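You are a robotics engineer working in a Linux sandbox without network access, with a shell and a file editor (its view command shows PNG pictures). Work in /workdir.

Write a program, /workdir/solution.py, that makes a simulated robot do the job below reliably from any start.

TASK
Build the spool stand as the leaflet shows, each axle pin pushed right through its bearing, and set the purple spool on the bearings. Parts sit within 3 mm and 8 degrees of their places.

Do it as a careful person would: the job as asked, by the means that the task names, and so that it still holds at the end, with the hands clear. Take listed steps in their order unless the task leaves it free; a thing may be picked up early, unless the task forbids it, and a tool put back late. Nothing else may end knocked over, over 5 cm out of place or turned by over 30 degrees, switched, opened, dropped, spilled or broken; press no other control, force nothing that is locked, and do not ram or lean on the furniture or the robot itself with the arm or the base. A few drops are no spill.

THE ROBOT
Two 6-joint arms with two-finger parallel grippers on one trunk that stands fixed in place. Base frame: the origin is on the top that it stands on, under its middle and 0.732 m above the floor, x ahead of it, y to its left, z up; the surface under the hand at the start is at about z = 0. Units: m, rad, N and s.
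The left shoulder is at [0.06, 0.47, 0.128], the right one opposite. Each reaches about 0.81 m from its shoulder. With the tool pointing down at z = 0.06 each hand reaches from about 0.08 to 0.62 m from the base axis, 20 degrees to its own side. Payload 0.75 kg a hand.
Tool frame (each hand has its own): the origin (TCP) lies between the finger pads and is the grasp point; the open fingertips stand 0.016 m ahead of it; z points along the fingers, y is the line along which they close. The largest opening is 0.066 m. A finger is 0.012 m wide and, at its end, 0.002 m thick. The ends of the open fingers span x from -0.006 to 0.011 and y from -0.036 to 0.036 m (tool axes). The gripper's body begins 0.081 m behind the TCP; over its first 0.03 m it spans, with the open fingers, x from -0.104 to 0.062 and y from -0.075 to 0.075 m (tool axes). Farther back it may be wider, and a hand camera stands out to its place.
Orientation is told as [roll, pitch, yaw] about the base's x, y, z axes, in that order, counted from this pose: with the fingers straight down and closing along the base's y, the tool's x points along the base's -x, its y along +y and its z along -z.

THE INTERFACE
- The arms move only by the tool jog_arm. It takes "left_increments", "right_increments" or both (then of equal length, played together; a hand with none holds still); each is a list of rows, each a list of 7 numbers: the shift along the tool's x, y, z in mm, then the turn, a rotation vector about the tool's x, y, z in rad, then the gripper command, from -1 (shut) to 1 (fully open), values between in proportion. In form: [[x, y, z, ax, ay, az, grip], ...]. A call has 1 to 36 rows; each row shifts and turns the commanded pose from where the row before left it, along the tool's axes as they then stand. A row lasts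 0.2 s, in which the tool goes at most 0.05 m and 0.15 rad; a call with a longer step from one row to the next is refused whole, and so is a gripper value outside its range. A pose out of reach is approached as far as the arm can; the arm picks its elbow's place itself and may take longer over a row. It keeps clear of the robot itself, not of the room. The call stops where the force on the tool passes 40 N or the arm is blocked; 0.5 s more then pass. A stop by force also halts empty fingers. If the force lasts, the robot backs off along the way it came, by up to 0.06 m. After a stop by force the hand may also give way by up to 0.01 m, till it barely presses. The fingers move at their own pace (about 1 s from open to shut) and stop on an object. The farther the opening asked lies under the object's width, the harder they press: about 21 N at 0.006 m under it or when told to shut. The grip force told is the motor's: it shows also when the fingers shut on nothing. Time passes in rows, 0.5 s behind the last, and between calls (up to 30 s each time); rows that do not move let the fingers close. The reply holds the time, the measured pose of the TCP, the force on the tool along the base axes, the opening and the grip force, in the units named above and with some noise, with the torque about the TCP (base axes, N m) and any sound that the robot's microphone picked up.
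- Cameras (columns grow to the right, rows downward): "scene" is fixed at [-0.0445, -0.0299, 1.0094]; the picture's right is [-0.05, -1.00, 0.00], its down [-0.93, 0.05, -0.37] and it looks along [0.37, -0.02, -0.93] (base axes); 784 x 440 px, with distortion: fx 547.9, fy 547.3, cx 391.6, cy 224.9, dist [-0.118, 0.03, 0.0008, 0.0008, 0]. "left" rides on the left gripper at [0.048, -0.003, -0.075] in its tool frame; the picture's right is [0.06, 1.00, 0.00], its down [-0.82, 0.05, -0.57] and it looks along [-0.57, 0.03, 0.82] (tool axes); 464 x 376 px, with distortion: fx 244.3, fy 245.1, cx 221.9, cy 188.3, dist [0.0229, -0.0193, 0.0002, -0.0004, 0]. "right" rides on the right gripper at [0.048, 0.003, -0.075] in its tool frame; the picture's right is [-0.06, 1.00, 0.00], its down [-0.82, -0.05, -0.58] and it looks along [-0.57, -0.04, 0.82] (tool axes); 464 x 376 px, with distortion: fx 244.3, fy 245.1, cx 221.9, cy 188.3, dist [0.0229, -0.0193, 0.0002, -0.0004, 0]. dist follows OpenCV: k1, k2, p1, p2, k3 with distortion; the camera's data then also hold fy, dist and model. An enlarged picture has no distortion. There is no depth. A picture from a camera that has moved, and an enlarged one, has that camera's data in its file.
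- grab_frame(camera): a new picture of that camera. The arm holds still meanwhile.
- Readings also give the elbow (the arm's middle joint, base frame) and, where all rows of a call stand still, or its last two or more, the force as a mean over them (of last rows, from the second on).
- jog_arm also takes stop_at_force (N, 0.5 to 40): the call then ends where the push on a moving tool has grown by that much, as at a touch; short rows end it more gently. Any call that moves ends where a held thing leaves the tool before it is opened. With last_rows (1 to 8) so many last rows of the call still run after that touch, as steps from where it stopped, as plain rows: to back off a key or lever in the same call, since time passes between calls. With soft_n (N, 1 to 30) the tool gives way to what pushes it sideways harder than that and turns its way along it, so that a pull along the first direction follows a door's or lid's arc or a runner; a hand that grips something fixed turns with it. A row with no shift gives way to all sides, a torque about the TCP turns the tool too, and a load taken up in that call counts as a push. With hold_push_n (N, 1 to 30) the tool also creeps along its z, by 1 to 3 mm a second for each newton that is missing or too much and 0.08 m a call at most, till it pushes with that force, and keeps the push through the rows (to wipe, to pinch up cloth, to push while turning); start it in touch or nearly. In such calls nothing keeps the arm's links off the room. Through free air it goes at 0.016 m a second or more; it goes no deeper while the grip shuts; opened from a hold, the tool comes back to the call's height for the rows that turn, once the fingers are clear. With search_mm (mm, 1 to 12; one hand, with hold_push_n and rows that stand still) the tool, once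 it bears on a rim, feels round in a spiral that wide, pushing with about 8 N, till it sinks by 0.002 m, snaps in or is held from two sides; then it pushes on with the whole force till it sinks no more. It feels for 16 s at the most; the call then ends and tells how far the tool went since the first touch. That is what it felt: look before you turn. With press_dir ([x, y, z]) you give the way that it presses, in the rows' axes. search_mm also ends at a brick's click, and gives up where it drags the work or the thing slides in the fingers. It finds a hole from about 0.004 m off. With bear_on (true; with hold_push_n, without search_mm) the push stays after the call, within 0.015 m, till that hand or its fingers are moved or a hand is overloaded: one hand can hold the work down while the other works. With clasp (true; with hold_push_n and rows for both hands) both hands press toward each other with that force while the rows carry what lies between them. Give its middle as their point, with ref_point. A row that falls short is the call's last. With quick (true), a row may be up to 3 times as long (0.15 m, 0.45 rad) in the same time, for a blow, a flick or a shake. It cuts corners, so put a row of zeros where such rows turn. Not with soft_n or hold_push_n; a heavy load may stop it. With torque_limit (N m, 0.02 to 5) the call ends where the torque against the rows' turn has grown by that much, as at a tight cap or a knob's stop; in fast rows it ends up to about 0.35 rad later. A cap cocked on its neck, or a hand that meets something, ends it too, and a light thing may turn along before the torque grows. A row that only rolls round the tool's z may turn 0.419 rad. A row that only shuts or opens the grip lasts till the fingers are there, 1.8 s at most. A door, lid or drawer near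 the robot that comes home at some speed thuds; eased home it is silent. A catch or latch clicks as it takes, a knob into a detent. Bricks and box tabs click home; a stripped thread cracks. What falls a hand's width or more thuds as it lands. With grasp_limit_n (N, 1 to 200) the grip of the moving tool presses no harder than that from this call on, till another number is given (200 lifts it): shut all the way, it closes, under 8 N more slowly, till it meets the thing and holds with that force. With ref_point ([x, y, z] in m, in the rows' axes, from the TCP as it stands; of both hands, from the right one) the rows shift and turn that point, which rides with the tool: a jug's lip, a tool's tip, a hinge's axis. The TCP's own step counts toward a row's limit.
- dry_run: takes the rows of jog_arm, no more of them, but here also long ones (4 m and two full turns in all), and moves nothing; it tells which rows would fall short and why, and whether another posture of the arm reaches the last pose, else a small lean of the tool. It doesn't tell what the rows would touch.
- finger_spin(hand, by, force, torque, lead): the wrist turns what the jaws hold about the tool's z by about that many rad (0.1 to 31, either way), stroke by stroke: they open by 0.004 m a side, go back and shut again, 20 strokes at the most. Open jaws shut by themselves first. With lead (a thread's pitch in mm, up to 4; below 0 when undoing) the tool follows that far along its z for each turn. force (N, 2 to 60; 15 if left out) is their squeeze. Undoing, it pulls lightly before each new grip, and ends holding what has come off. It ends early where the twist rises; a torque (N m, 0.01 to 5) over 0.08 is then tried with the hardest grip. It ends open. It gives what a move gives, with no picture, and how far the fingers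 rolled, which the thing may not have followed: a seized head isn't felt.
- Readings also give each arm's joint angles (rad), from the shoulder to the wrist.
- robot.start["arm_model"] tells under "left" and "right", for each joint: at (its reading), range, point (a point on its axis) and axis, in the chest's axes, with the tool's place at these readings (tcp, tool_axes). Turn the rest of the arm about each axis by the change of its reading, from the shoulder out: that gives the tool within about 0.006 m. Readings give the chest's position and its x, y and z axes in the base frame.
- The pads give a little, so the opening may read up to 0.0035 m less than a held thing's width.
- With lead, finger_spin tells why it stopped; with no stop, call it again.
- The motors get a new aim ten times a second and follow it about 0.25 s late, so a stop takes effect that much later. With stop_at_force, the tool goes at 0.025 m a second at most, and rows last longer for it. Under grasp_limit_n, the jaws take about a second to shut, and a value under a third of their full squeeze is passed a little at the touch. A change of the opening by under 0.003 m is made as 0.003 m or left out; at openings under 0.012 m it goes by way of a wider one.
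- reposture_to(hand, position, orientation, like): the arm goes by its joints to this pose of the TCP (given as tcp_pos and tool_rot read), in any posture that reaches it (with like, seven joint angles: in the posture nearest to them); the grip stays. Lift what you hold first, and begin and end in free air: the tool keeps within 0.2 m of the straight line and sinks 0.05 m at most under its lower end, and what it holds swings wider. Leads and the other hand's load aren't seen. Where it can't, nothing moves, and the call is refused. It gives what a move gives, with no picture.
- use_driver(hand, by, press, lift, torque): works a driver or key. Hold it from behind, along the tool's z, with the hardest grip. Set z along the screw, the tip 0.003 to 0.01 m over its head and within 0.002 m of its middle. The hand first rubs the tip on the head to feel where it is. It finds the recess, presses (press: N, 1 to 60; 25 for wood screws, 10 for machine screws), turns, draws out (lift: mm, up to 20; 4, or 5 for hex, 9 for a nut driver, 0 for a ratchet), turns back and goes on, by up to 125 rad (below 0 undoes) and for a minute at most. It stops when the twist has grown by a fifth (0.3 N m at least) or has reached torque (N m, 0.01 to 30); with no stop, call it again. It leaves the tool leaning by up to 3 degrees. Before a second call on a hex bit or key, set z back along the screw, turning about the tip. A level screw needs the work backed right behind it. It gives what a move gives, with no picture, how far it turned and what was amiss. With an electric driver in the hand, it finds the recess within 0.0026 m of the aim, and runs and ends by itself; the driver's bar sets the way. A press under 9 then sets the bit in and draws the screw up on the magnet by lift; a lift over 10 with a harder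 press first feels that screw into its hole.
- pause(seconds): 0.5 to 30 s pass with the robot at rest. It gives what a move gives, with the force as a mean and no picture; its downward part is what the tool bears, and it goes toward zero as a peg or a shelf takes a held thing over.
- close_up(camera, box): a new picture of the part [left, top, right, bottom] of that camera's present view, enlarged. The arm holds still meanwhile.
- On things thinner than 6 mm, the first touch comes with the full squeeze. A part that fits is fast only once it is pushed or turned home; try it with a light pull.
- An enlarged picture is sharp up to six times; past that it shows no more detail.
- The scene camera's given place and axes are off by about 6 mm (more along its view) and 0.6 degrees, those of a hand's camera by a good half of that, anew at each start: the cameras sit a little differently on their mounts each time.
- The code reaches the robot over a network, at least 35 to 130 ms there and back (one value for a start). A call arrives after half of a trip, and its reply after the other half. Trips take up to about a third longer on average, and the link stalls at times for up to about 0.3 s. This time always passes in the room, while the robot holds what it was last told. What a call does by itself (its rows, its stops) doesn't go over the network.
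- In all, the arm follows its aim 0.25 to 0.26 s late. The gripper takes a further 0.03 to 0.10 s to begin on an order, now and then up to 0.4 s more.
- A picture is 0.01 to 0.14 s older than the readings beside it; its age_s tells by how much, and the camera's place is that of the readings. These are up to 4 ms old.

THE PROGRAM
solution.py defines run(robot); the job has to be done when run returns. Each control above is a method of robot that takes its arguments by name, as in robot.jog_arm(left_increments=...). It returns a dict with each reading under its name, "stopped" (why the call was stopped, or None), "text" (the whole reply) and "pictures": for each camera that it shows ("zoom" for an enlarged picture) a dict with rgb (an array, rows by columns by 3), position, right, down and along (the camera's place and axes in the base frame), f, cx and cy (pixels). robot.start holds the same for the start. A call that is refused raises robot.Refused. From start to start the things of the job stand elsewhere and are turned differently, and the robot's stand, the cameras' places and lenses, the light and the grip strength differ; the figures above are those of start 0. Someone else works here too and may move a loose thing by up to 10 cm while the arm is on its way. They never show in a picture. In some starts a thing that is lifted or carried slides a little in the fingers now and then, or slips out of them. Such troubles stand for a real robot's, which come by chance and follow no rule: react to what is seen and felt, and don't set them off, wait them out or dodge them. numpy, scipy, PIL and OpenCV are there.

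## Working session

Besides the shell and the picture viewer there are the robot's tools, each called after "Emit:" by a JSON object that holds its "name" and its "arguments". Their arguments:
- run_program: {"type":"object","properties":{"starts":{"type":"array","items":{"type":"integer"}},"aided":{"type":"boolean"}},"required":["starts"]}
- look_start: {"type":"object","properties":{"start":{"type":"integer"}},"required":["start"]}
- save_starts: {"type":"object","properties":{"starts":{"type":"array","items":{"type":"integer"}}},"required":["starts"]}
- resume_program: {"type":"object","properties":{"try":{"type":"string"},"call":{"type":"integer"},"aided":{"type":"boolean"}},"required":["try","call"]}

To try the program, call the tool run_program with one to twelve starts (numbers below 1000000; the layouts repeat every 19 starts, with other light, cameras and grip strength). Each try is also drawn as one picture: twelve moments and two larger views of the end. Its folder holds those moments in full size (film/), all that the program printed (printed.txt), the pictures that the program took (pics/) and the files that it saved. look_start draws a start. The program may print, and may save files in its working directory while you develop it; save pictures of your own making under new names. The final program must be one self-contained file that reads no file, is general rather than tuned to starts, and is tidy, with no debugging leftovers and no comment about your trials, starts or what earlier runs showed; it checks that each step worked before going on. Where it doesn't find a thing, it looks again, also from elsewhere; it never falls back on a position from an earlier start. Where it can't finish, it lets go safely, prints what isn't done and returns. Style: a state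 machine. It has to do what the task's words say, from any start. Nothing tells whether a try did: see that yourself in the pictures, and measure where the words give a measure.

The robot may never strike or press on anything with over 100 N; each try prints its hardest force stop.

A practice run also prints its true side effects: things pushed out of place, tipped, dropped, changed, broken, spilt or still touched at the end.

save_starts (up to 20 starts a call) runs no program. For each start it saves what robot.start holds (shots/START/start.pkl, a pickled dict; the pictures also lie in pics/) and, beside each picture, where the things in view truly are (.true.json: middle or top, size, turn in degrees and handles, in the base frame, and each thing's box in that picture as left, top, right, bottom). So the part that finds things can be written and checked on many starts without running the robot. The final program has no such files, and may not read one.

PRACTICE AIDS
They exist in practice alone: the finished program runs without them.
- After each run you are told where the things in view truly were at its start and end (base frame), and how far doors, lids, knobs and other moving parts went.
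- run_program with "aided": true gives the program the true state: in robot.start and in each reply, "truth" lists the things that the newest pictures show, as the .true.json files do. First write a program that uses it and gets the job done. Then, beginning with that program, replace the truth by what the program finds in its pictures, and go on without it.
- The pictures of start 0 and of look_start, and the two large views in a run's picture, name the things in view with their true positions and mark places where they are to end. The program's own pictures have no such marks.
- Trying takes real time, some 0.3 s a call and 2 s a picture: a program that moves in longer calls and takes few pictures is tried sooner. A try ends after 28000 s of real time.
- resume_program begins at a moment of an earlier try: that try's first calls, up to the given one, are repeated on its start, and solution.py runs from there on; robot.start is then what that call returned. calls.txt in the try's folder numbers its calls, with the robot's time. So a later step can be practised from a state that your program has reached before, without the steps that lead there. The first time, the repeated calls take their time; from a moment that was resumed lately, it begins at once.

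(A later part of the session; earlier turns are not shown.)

View /tmp/m0.png

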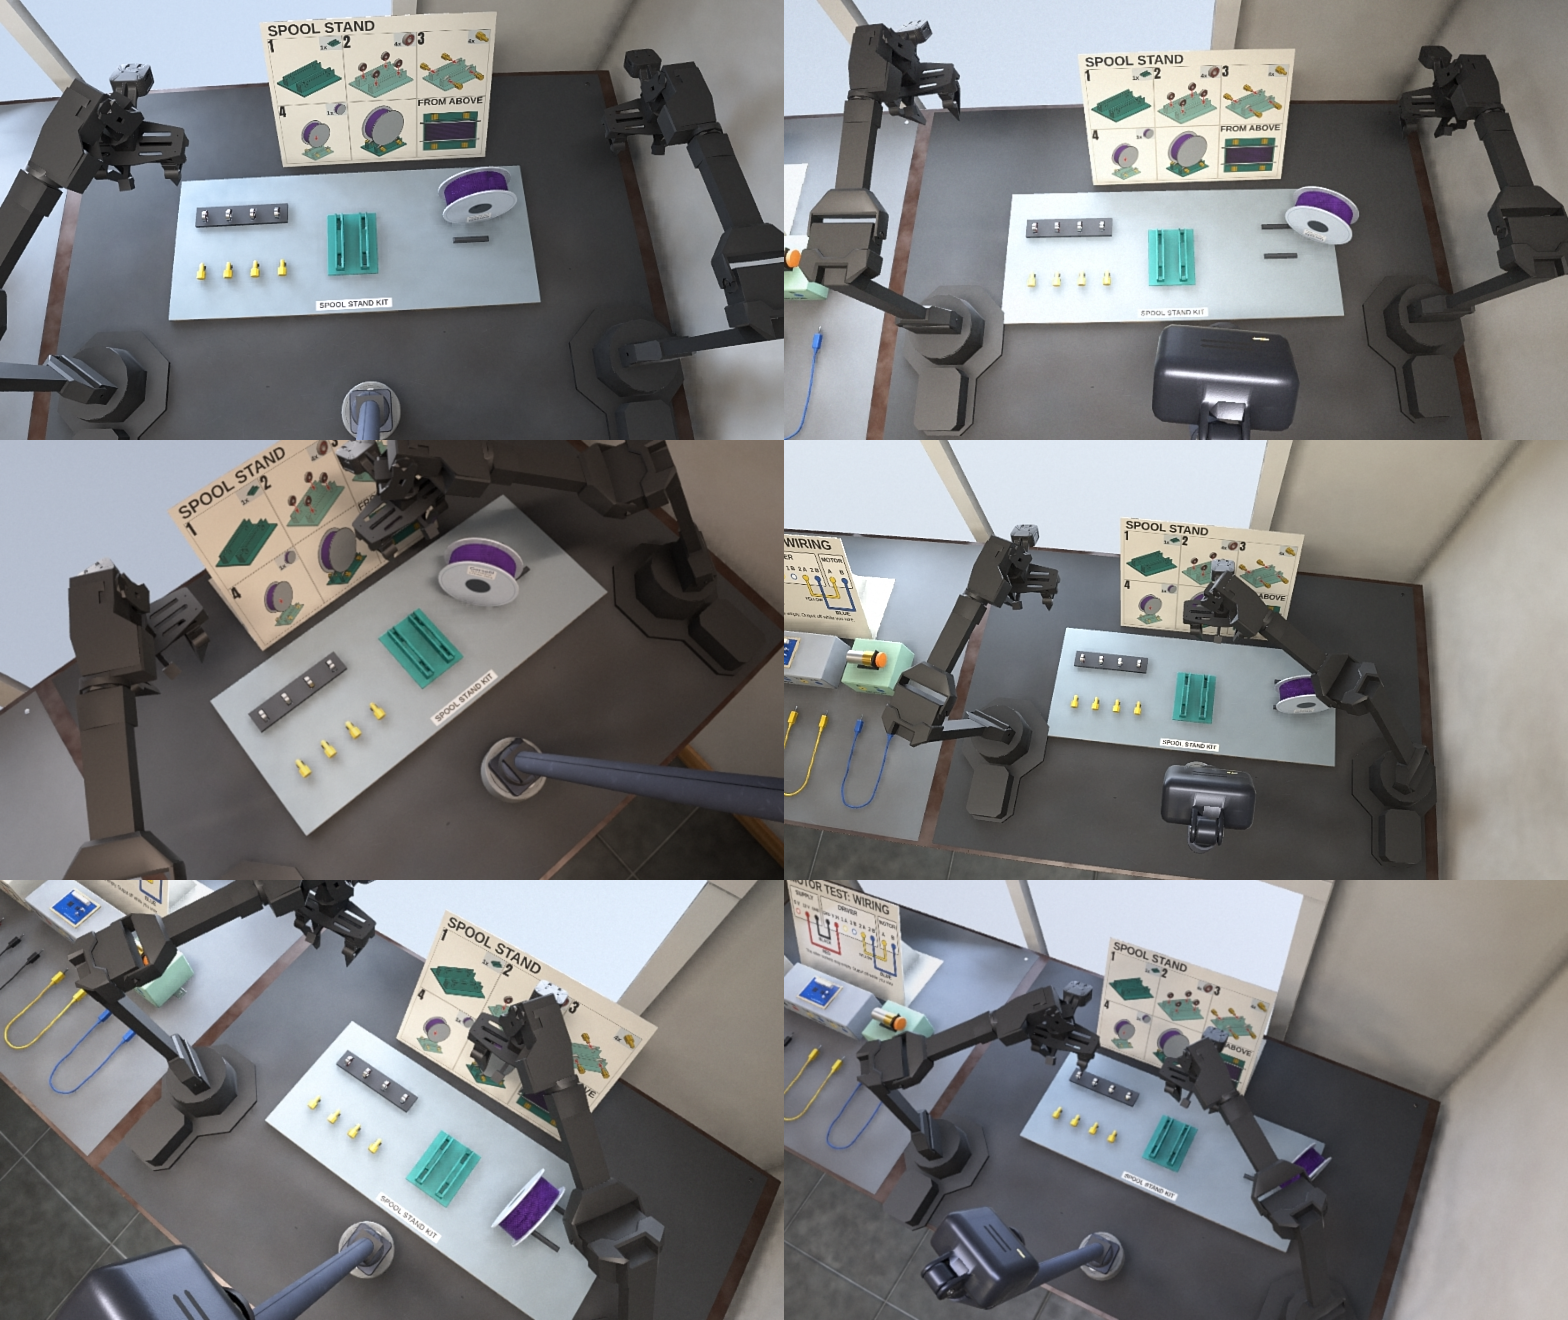

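View /tmp/m6.png

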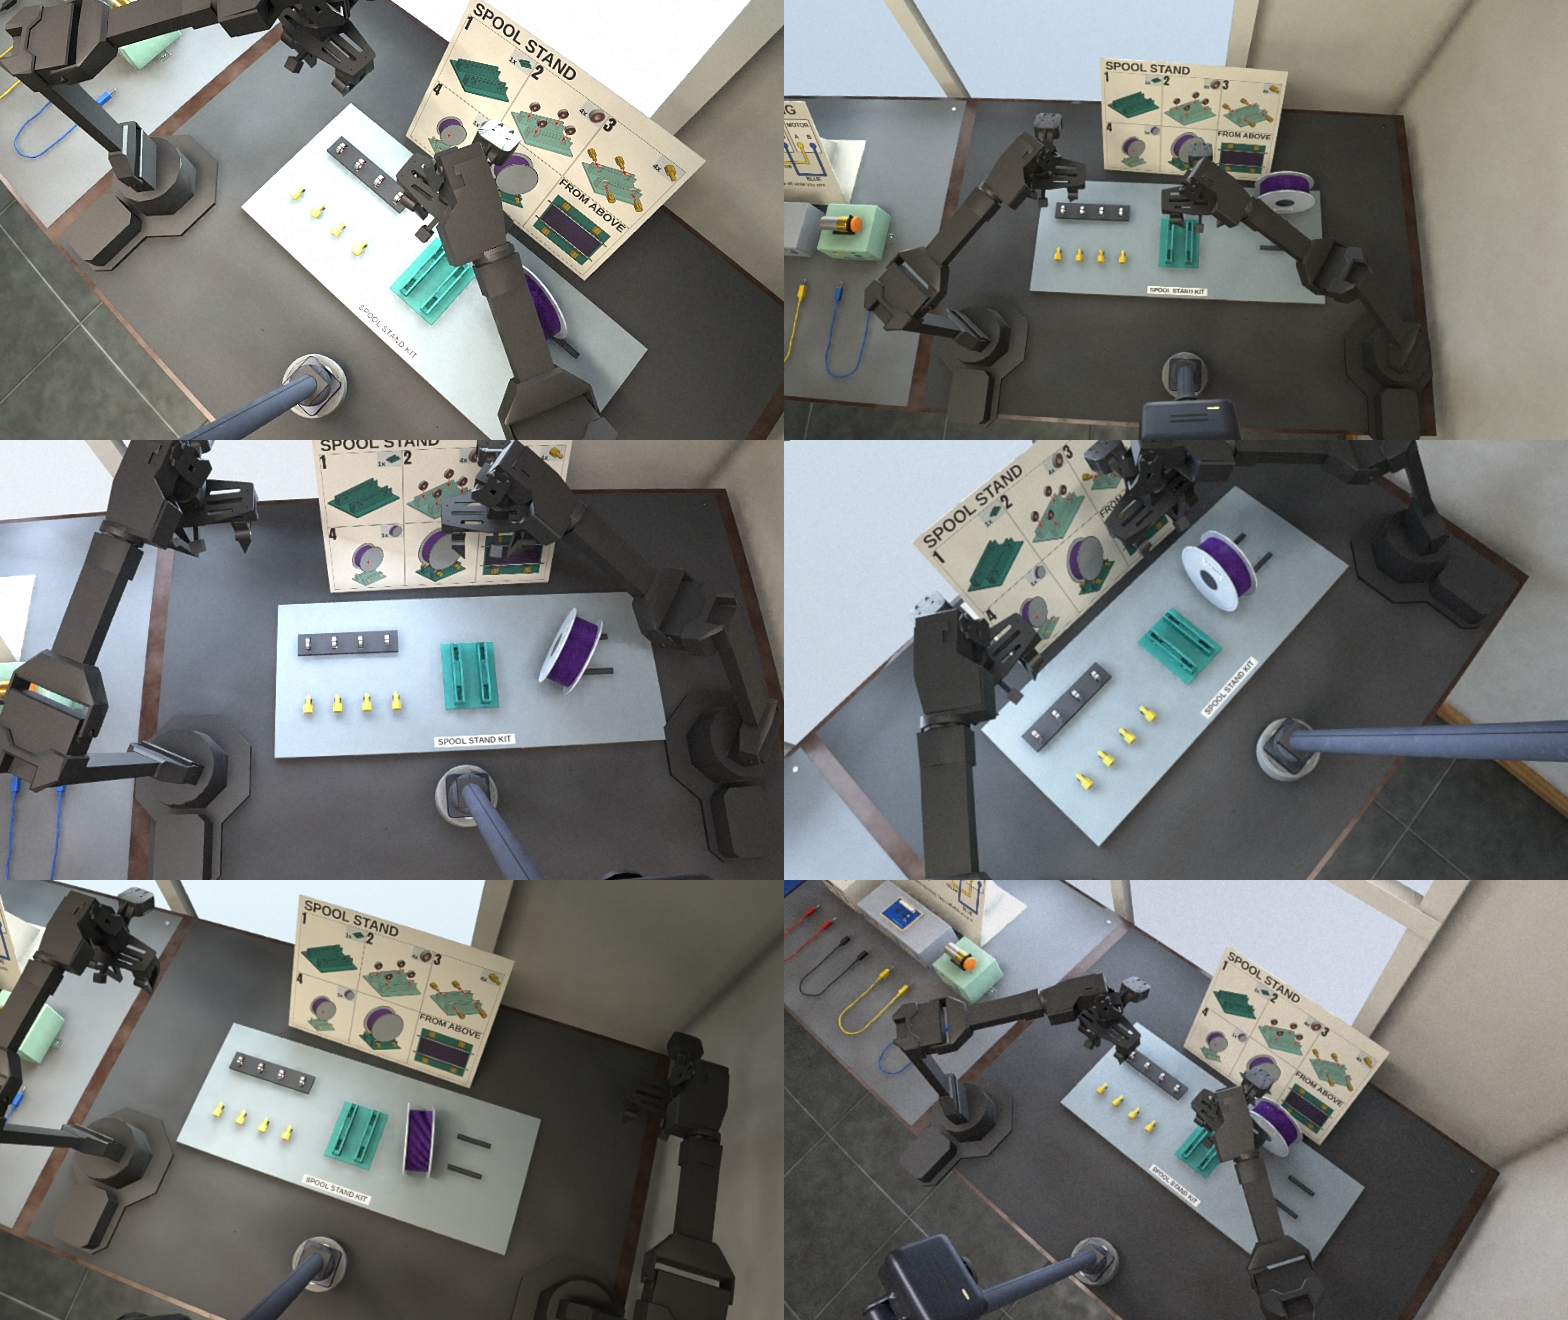

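View /tmp/m12.png

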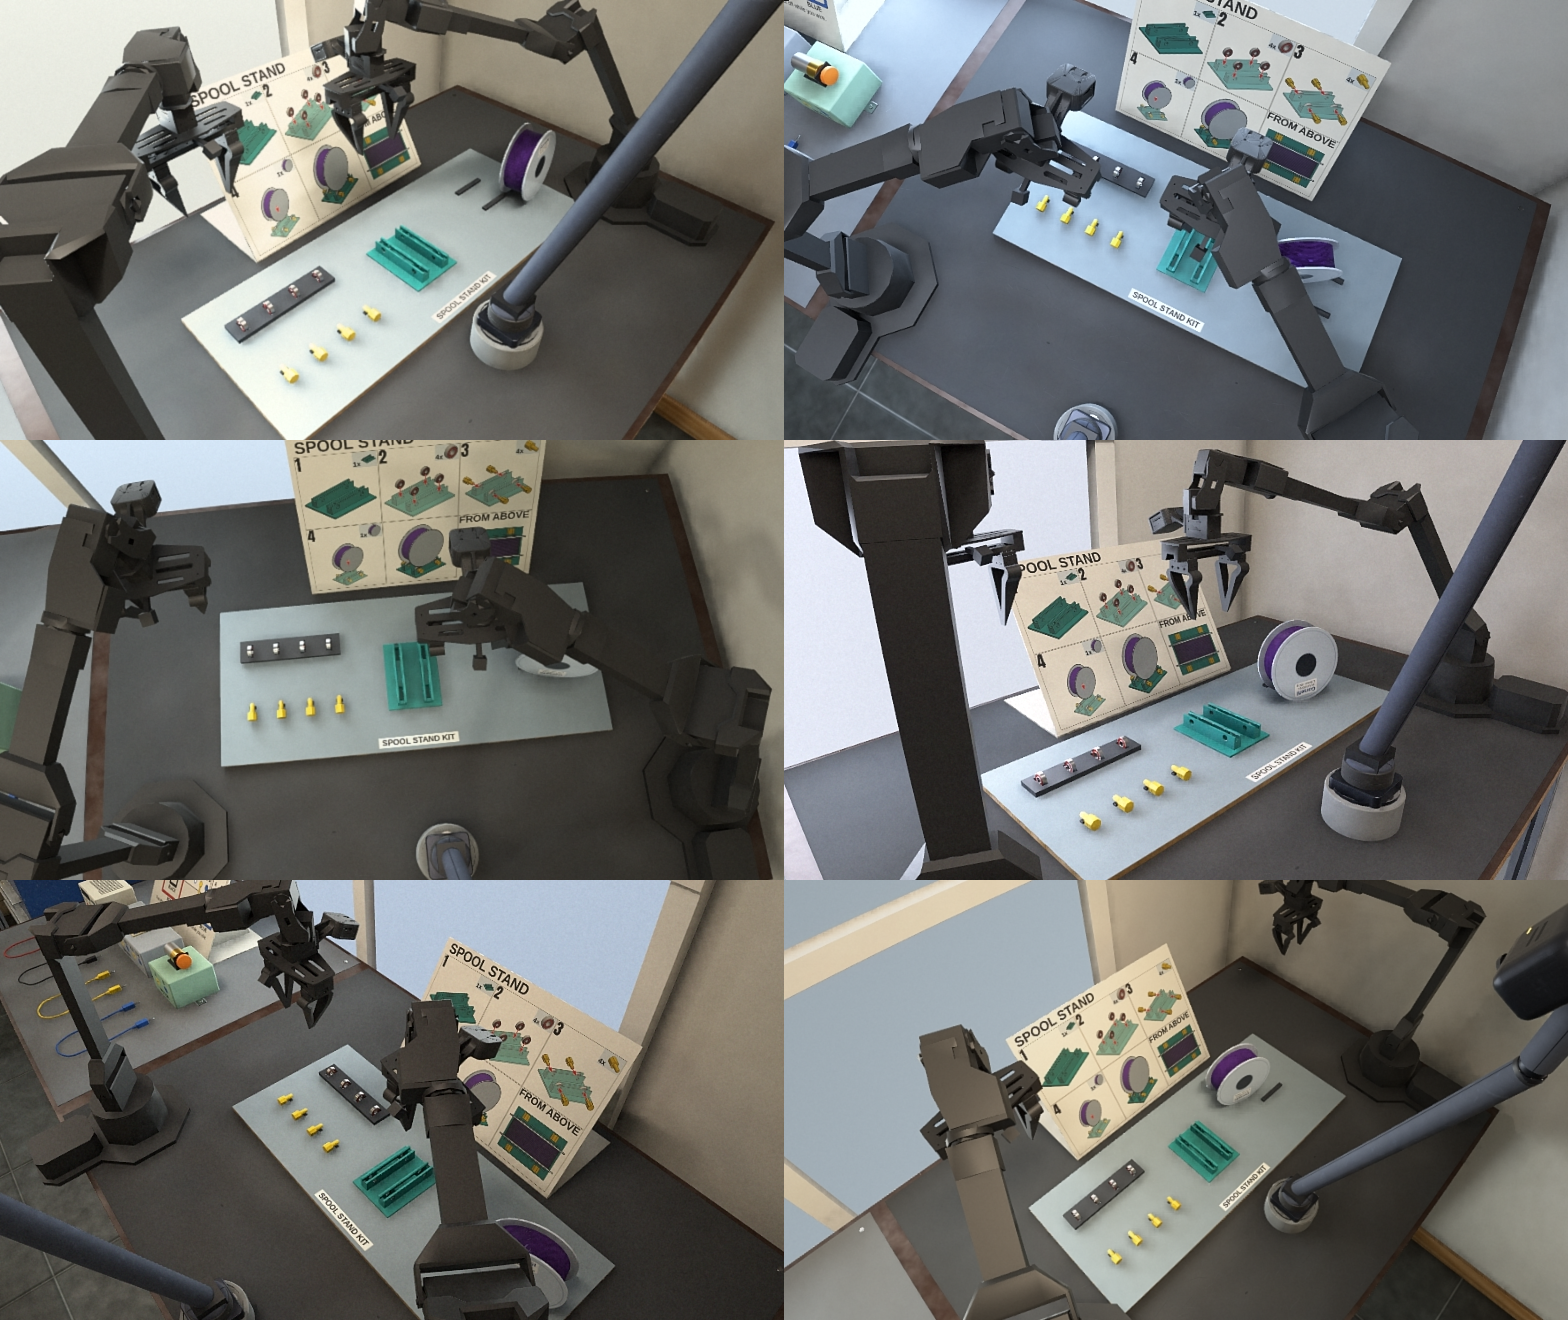

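```bash
cd /workdir; cat > solution.py <<'E'
def run(robot):
    for box in ([255,5,500,170],[265,30,345,100],[340,30,420,100],[415,25,495,95],[270,95,350,168],[345,95,420,165],[415,90,495,160],[315,205,395,280],[190,195,295,290],[430,160,530,250]):
        r=robot.close_up(camera="scene",box=box)
        p=r['pictures']['zoom']
        print(r['text'][:300], p['rgb'].shape, {k:v for k,v in p.items() if k!='rgb'})
E
```

```text
(no output)
```

Emit:
{"name": "run_program", "arguments": {"starts": [0], "aided": true}}

```text
start 0: the program ran to its end; ended at 1 s after 10 calls; force stops 0; side effects: none; picture: runs/002_start0/film.png
truly, at the start (base frame, m): ball bearing middle [0.384, 0.315, 0.02], turned 0.0 degrees; axle pin middle [0.271, 0.315, 0.017], turned -90.0 degrees; ball bearing middle [0.384, 0.267, 0.02], turned 0.0 degrees; axle pin middle [0.271, 0.263, 0.017], turned -90.0 degrees; ball bearing middle [0.384, 0.219, 0.02], turned 0.0 degrees; axle pin middle [0.271, 0.211, 0.017], turned -90.0 degrees; ball bearing middle [0.384, 0.171, 0.02], turned 0.0 degrees; axle pin middle [0.271, 0.159, 0.017], turned -90.0 degrees; small filament spool middle [0.372, -0.214, 0.079], turned 7.0 degrees; stand base middle [0.315, 0.025, 0.022], turned -90.0 degrees; stand kit board middle [0.325, 0.025, 0.009], turned -90.0 degrees
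truly, at the end (base frame, m): ball bearing middle [0.384, 0.315, 0.02], turned 0.0 degrees; axle pin middle [0.271, 0.315, 0.017], turned -90.0 degrees; ball bearing middle [0.384, 0.267, 0.02], turned 0.0 degrees; axle pin middle [0.271, 0.263, 0.017], turned -90.0 degrees; ball bearing middle [0.384, 0.219, 0.02], turned 0.0 degrees; axle pin middle [0.271, 0.211, 0.017], turned -90.0 degrees; ball bearing middle [0.384, 0.171, 0.02], turned 0.0 degrees; axle pin middle [0.271, 0.159, 0.017], turned -90.0 degrees; small filament spool middle [0.372, -0.214, 0.079], turned 7.0 degrees; stand base middle [0.315, 0.025, 0.022], turned -90.0 degrees; stand kit board middle [0.325, 0.025, 0.009], turned -90.0 degrees
468, -0.3708]), 'along': array([ 0.3703, -0.0187, -0.9287]), 'f': 3301.5, 'cx': 923.9, 'cy': 1202.7, 'age_s': 0.038}
6.11 times; it has an f, cx and cy of its own (443, 784, 3) {'position': array([-0.0445, -0.0299,  1.0094]), 'right': array([-0.0504, -0.9987,  0.    ]), 'down': array([-0.9275,  0.0468, -0.3708]), 'along': array([ 0.3703, -0.0187, -0.9287]), 'f': 3350.1, 'cx': 464.4, 'cy': 1213.3, 'age_s': 0.048}
6.05 times; it has an f, cx and cy of its own (443, 784, 3) {'position': array([-0.0445, -0.0299,  1.0094]), 'right': array([-0.0504, -0.9987,  0.    ]), 'down': array([-0.9275,  0.0468, -0.3708]), 'along': array([ 0.3703, -0.0187, -0.9287]), 'f': 3313.5, 'cx': 2.0, 'cy': 1235.5, 'age_s': 0.036}
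5.93 times; it has an f, cx and cy of its own (443, 784, 3) {'position': array([-0.0445, -0.0299,  1.0094]), 'right': array([-0.0504, -0.9987,  0.    ]), 'down': array([-0.9275,  0.0468, -0.3708]), 'along': array([ 0.3703, -0.0187, -0.9287]), 'f': 3250.5, 'cx': 881.2, 'cy': 781.8, 'age_s': 0.023}
6.24 times; it has an f, cx and cy of its own (443, 784, 3) {'position': array([-0.0445, -0.0299,  1.0094]), 'right': array([-0.0504, -0.9987,  0.    ]), 'down': array([-0.9275,  0.0468, -0.3708]), 'along': array([ 0.3703, -0.0187, -0.9287]), 'f': 3421.3, 'cx': 449.3, 'cy': 818.4, 'age_s': 0.043}
6.20 times; it has an f, cx and cy of its own (443, 784, 3) {'position': array([-0.0445, -0.0299,  1.0094]), 'right': array([-0.0504, -0.9987,  0.    ]), 'down': array([-0.9275,  0.0468, -0.3708]), 'along': array([ 0.3703, -0.0187, -0.9287]), 'f': 3395.9, 'cx': -4.7, 'cy': 847.0, 'age_s': 0.05}
5.88 times; it has an f, cx and cy of its own (443, 784, 3) {'position': array([-0.0445, -0.0299,  1.0094]), 'right': array([-0.0504, -0.9987,  0.    ]), 'down': array([-0.9275,  0.0468, -0.3708]), 'along': array([ 0.3703, -0.0187, -0.9287]), 'f': 3223.6, 'cx': 608.1, 'cy': 117.6, 'age_s': 0.024}
4.58 times; it has an f, cx and cy of its own (443, 784, 3) {'position': array([-0.0445, -0.0299,  1.0094]), 'right': array([-0.0504, -0.9987,  0.    ]), 'down': array([-0.9275,  0.0468, -0.3708]), 'along': array([ 0.3703, -0.0187, -0.9287]), 'f': 2510.2, 'cx': 1084.5, 'cy': 139.6, 'age_s': 0.044}
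4.88 times; it has an f, cx and cy of its own (443, 784, 3) {'position': array([-0.0445, -0.0299,  1.0094]), 'right': array([-0.0504, -0.9987,  0.    ]), 'down': array([-0.9275,  0.0468, -0.3708]), 'along': array([ 0.3703, -0.0187, -0.9287]), 'f': 2674.8, 'cx': -42.6, 'cy': 320.1, 'age_s': 0.031}
```

```bash
cd /workdir; ls -R runs/002_start0 | head -60; python3 -c "
from PIL import Image
import glob
fs=sorted(glob.glob('runs/002_start0/pics/*zoom*.png'));print(fs)
ims=[Image.open(f) for f in fs]
W=Image.new('RGB',(784*2,443*3))
for i,im in enumerate(ims[1:7]): W.paste(im,((i%2)*784,(i//2)*443))
W.save('/tmp/a.png')
W=Image.new('RGB',(784*2,443*2))
for i,im in enumerate([ims[0]]+ims[7:]): W.paste(im,((i%2)*784,(i//2)*443))
W.save('/tmp/b.png')
"
```

```text
runs/002_start0:
calls.txt
film
film.png
pics
printed.txt
solution.py

runs/002_start0/film:
00_0s.png
01_0s.png
02_0s.png
03_0s.png
04_0s.png
05_0s.png
06_1s.png
07_1s.png
08_1s.png
09_1s.png
10_1s.png
11_1s.png

runs/002_start0/pics:
000_left.json
000_left.png
000_right.json
000_right.png
000_scene.json
000_scene.png
001_zoom.json
001_zoom.png
002_zoom.json
002_zoom.png
003_zoom.json
003_zoom.png
004_zoom.json
004_zoom.png
005_zoom.json
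005_zoom.png
006_zoom.json
006_zoom.png
007_zoom.json
007_zoom.png
008_zoom.json
008_zoom.png
009_zoom.json
009_zoom.png
010_zoom.json
010_zoom.png
['runs/002_start0/pics/001_zoom.png', 'runs/002_start0/pics/002_zoom.png', 'runs/002_start0/pics/003_zoom.png', 'runs/002_start0/pics/004_zoom.png', 'runs/002_start0/pics/005_zoom.png', 'runs/002_start0/pics/006_zoom.png', 'runs/002_start0/pics/007_zoom.png', 'runs/002_start0/pics/008_zoom.png', 'runs/002_start0/pics/009_zoom.png', 'runs/002_start0/pics/010_zoom.png']
```

View /tmp/a.png

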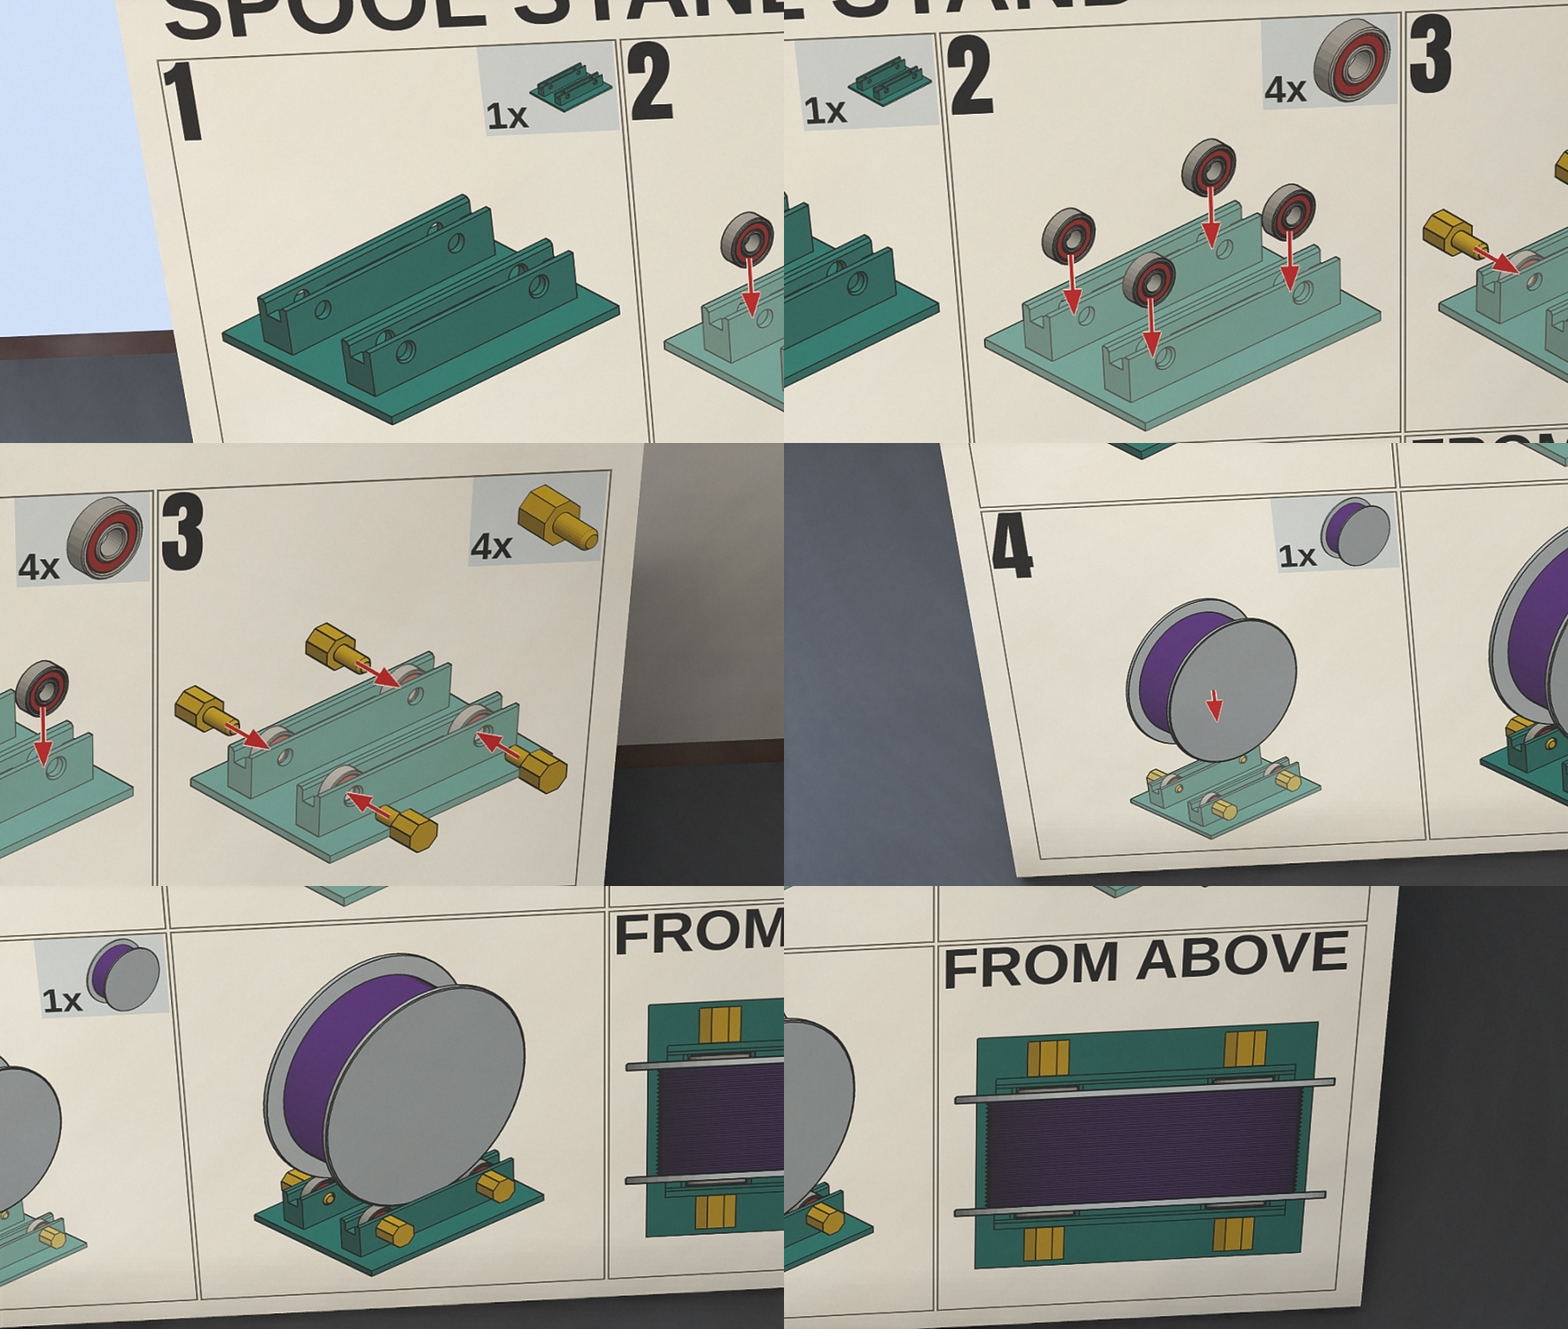

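View /tmp/b.png

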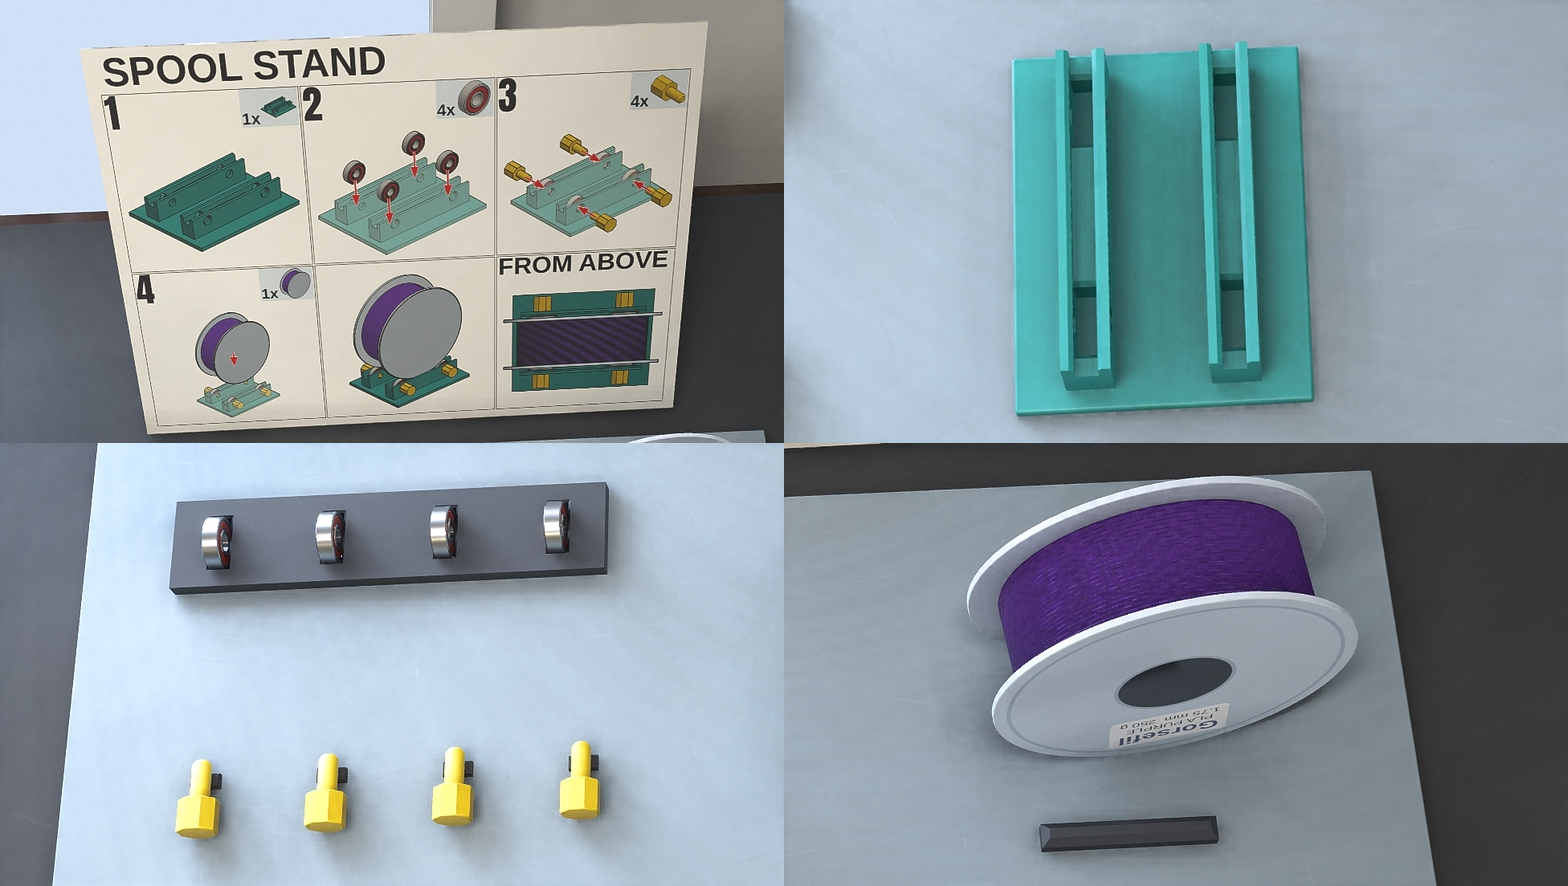

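View /workdir/runs/002_start0/film.png

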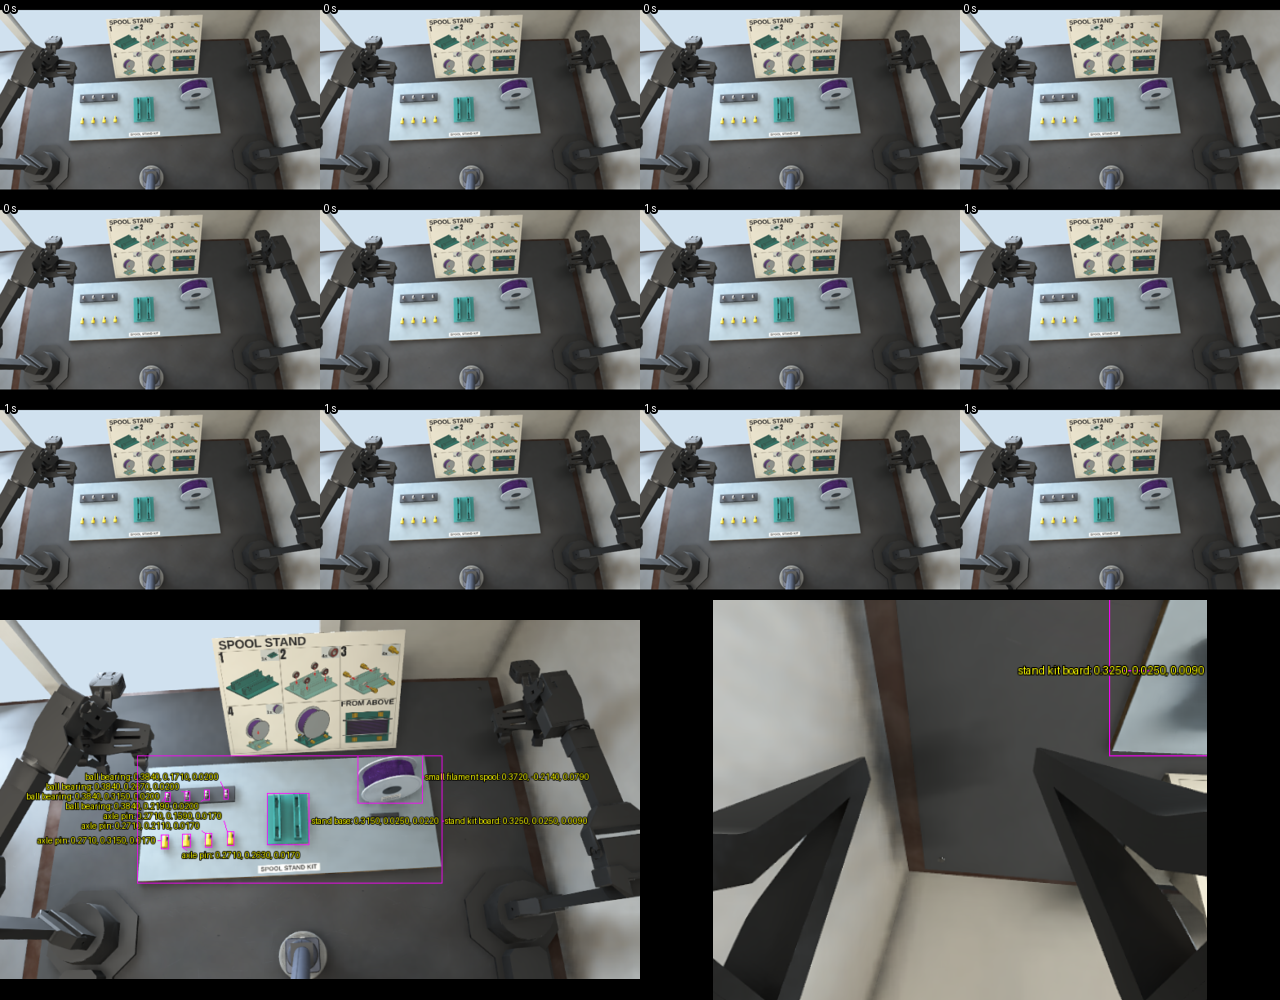

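```bash
mkdir -p /workdir/dev; cd /workdir; cat > dev/lib0.py <<'E'
import numpy as np, pickle, time
from scipy.spatial.transform import Rotation as Rot
np.set_printoptions(precision=4,suppress=True,linewidth=160)
R0=np.diag([-1.,1,-1])
def rpy(r,p,y): return Rot.from_euler('xyz',[r,p,y]).as_matrix()@R0
LOG=[]
def log(tag,r):
    LOG.append((tag,{k:v for k,v in r.items() if k not in('pictures',)}))
    pickle.dump(LOG,open('log.pkl','wb'))
class Arm:
    def __init__(s,robot,h):
        s.robot=robot;s.h=h;s.upd(robot.start);s.cp=s.p.copy();s.cR=s.R.copy();s.g=1.
    def upd(s,r):
        s.r=r
        s.p=np.array(r[s.h+'_tcp_pos']);s.R=rpy(*r[s.h+'_tool_rot'])
    def rows(s,p,R,g,step=0.02,astep=0.1,hold=0):
        rv=Rot.from_matrix(s.cR.T@R).as_rotvec()
        n=max(1,int(np.ceil(max(np.linalg.norm(p-s.cp)/step,np.linalg.norm(rv)/astep))))
        d=(p-s.cp)/n;out=[];Rc=s.cR.copy()
        for i in range(n):
            out.append([*(Rc.T@d*1000),*(rv/n),g]);Rc=Rc@Rot.from_rotvec(rv/n).as_matrix()
        out+=[[0,0,0,0,0,0,g]]*hold
        return [[float(x) for x in o] for o in out]
    def go(s,p,R=None,g=None,step=0.02,astep=0.1,hold=0,**kw):
        p=np.array(p,float);R=s.cR if R is None else R;g=s.g if g is None else g
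        rows=s.rows(p,R,g,step,astep,hold)
        for i in range(0,len(rows),36):
            t=time.time()
            r=s.robot.jog_arm(**{s.h+'_increments':rows[i:i+36]},**kw)
        s.cp=p;s.cR=R;s.g=g;s.upd(r);log('go',r)
        print(s.h,'cmd',p,'err mm',(s.p-p)*1e3,'deg',np.degrees(Rot.from_matrix(s.R@R.T).as_rotvec()),'F',r[s.h+'_wrist_force'],'w',r[s.h+'_width'],r['stopped'],list(r['pictures']),'t',r['t'],round(time.time()-t,2))
        return r
E
cat dev/lib0.py - > solution.py <<'E'
def run(robot):
    L=Arm(robot,'left')
    r=L.go([0.30,0.24,0.15],rpy(0,0,0)); print(r['text']); print(r.get('truth'))
    robot.grab_frame(camera='left')
    for i in range(3): L.go(L.cp)
    for i in range(6): L.go(L.cp+[0.001,0,0])
    for i in range(6): L.go(L.cp-[0.001,0,0])
    for i in range(6): L.go(L.cp+[0,0,0.001])
    for i in range(6): L.go(L.cp-[0,0,0.001])
    r=L.go([0.315,0.025,0.10]); robot.grab_frame(camera='left')
    r=L.go([0.275,0.048,0.065]); robot.grab_frame(camera='left')
    r=robot.close_up(camera='left',box=[100,50,360,260]); print(r['text'])
    r=L.go([0.315,0.09,0.065],rpy(0,0,-np.pi/2)); robot.grab_frame(camera='left')
    r=robot.close_up(camera='left',box=[100,50,360,260])
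    r=L.go([0.275,0.08,0.045]); robot.grab_frame(camera='left')
    r=robot.close_up(camera='left',box=[150,120,300,240])
    r=L.go([0.275,0.08,0.1])
    r=L.go([0.384,0.219,0.06],rpy(0,0,0)); robot.grab_frame(camera='left')
    r=robot.close_up(camera='left',box=[150,60,300,180])
    r=L.go([0.265,0.211,0.05],rpy(0,0,0)); robot.grab_frame(camera='left')
    r=robot.close_up(camera='left',box=[150,60,300,180])
    r=L.go(L.cp+[0,0,0.05],g=-1,hold=5); robot.grab_frame(camera='left')
    r=robot.close_up(camera='left',box=[150,110,300,230])
E
```

```text
(no output)
```

Emit:
{"name": "run_program", "arguments": {"starts": [0], "aided": true}}

```text
start 0: the program ran to its end; ended at 44 s after 50 calls; force stops 0; side effects: none; picture: runs/003_start0/film.png
truly, at the start (base frame, m): ball bearing middle [0.384, 0.315, 0.02], turned 0.0 degrees; axle pin middle [0.271, 0.315, 0.017], turned -90.0 degrees; ball bearing middle [0.384, 0.267, 0.02], turned 0.0 degrees; axle pin middle [0.271, 0.263, 0.017], turned -90.0 degrees; ball bearing middle [0.384, 0.219, 0.02], turned 0.0 degrees; axle pin middle [0.271, 0.211, 0.017], turned -90.0 degrees; ball bearing middle [0.384, 0.171, 0.02], turned 0.0 degrees; axle pin middle [0.271, 0.159, 0.017], turned -90.0 degrees; small filament spool middle [0.372, -0.214, 0.079], turned 7.0 degrees; stand base middle [0.315, 0.025, 0.022], turned -90.0 degrees; stand kit board middle [0.325, 0.025, 0.009], turned -90.0 degrees
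truly, at the end (base frame, m): axle pin middle [0.271, 0.315, 0.017], turned -90.0 degrees; axle pin middle [0.271, 0.263, 0.017], turned -90.0 degrees; ball bearing middle [0.384, 0.219, 0.02], turned 0.0 degrees; axle pin middle [0.271, 0.211, 0.017], turned -90.0 degrees; ball bearing middle [0.384, 0.171, 0.02], turned 0.0 degrees; axle pin middle [0.271, 0.159, 0.017], turned -90.0 degrees; small filament spool middle [0.372, -0.214, 0.079], turned 7.0 degrees; stand base middle [0.295, 0.05, 0.022], turned -117.0 degrees; stand kit board middle [0.325, 0.025, 0.009], turned -90.0 degrees; spool stand leaflet middle [0.591, -0.045, 0.133], turned -90.0 degrees
   0.24  0.152] err mm [ 0.9 -0.3 -1.4] deg [ 0.172  -0.1144  0.1148] F [2.9, -2.7, -0.3] w 0.0659 None [] t 16.4 0.48
left cmd [0.3   0.24  0.153] err mm [ 0.5 -0.3 -2.6] deg [0.2865 0.0003 0.1146] F [0.2, 1.9, -3.5] w 0.0659 None [] t 17.2 0.54
left cmd [0.3   0.24  0.154] err mm [ 0.1  0.  -3.5] deg [0.401  0.115  0.1142] F [-1.9, 3.8, -4.8] w 0.0659 None [] t 18.1 1.09
left cmd [0.3   0.24  0.155] err mm [-0.4  0.6 -4. ] deg [0.5154 0.2297 0.1136] F [-1.7, 1.5, -6.1] w 0.0659 None [] t 18.9 0.71
left cmd [0.3   0.24  0.156] err mm [-0.7  0.8 -4.8] deg [0.5727 0.287  0.1132] F [-0.1, 1.7, -5.9] w 0.0659 None [] t 19.7 0.63
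left cmd [0.3   0.24  0.155] err mm [-0.8  0.9 -3.6] deg [0.5727 0.287  0.1132] F [0.1, 1.7, -2.8] w 0.0659 None [] t 20.5 0.55
left cmd [0.3   0.24  0.154] err mm [-0.7  0.8 -2.5] deg [0.5727 0.287  0.1132] F [-1.2, 1.6, -2.7] w 0.0659 None [] t 21.3 0.51
left cmd [0.3   0.24  0.153] err mm [-0.2  0.4 -1.5] deg [0.5155 0.1724 0.1138] F [3.4, -2.4, 2.4] w 0.0659 None [] t 22.1 0.54
left cmd [0.3   0.24  0.152] err mm [ 0.3 -0.1 -0.5] deg [0.2865 0.0003 0.1146] F [4.8, -5.8, 3.5] w 0.0659 None [] t 22.9 0.6
left cmd [0.3   0.24  0.151] err mm [ 0.2 -0.1  0.4] deg [0.2865 0.0003 0.1146] F [4.3, -3.8, 3.6] w 0.0659 None [] t 23.7 1.03
left cmd [0.3  0.24 0.15] err mm [ 0.6 -0.4  1.2] deg [ 0.172  -0.1144  0.1148] F [3.4, -4.2, 4.6] w 0.0659 None [] t 24.6 0.56
left cmd [0.315 0.025 0.1  ] err mm [ 1.9  3.3 -0.6] deg [ 0.0579 -0.2864  0.2293] F [-9.2, 18.0, -3.3] w 0.0659 None [] t 27.6 2.04
left cmd [0.275 0.048 0.065] err mm [  2.5   2.7 -15.6] deg [1.89   0.6894 0.1032] F [9.6, -16.3, -2.6] w 0.0659 None [] t 28.9 0.84
1.79 times; it has an f, cx and cy of its own
left cmd [0.315 0.09  0.065] err mm [  0.1   1.3 -14. ] deg [1.7169 0.6925 0.3424] F [9.8, -15.9, -1.6] w 0.0659 None [] t 32.9 3.53
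left cmd [0.275 0.08  0.045] err mm [ 7.   1.4 -4.4] deg [ 0.9177 -0.2834  0.3871] F [10.7, -12.8, 4.0] w 0.0659 None [] t 34.4 1.7
left cmd [0.275 0.08  0.1  ] err mm [  1.5   4.7 -17.2] deg [2.0617 0.5195 0.2268] F [0.9, 0.2, -7.9] w 0.0659 None [] t 35.8 1.09
left cmd [0.384 0.219 0.06 ] err mm [-0.4 -0.1 -9.2] deg [ 0.8058  0.9135 -0.4648] F [11.3, -8.6, -1.5] w 0.0659 None [] t 39.6 2.17
left cmd [0.265 0.211 0.05 ] err mm [ 2.3  2.  -6.8] deg [0.9162 0.5739 0.11  ] F [10.2, -10.1, -2.9] w 0.0659 None [] t 41.7 1.35
left cmd [0.265 0.211 0.1  ] err mm [ 0.1  2.6 -9.8] deg [1.2016 0.8045 0.2207] F [1.9, -1.0, -8.8] w 0.0 None [] t 44.1 1.48
```

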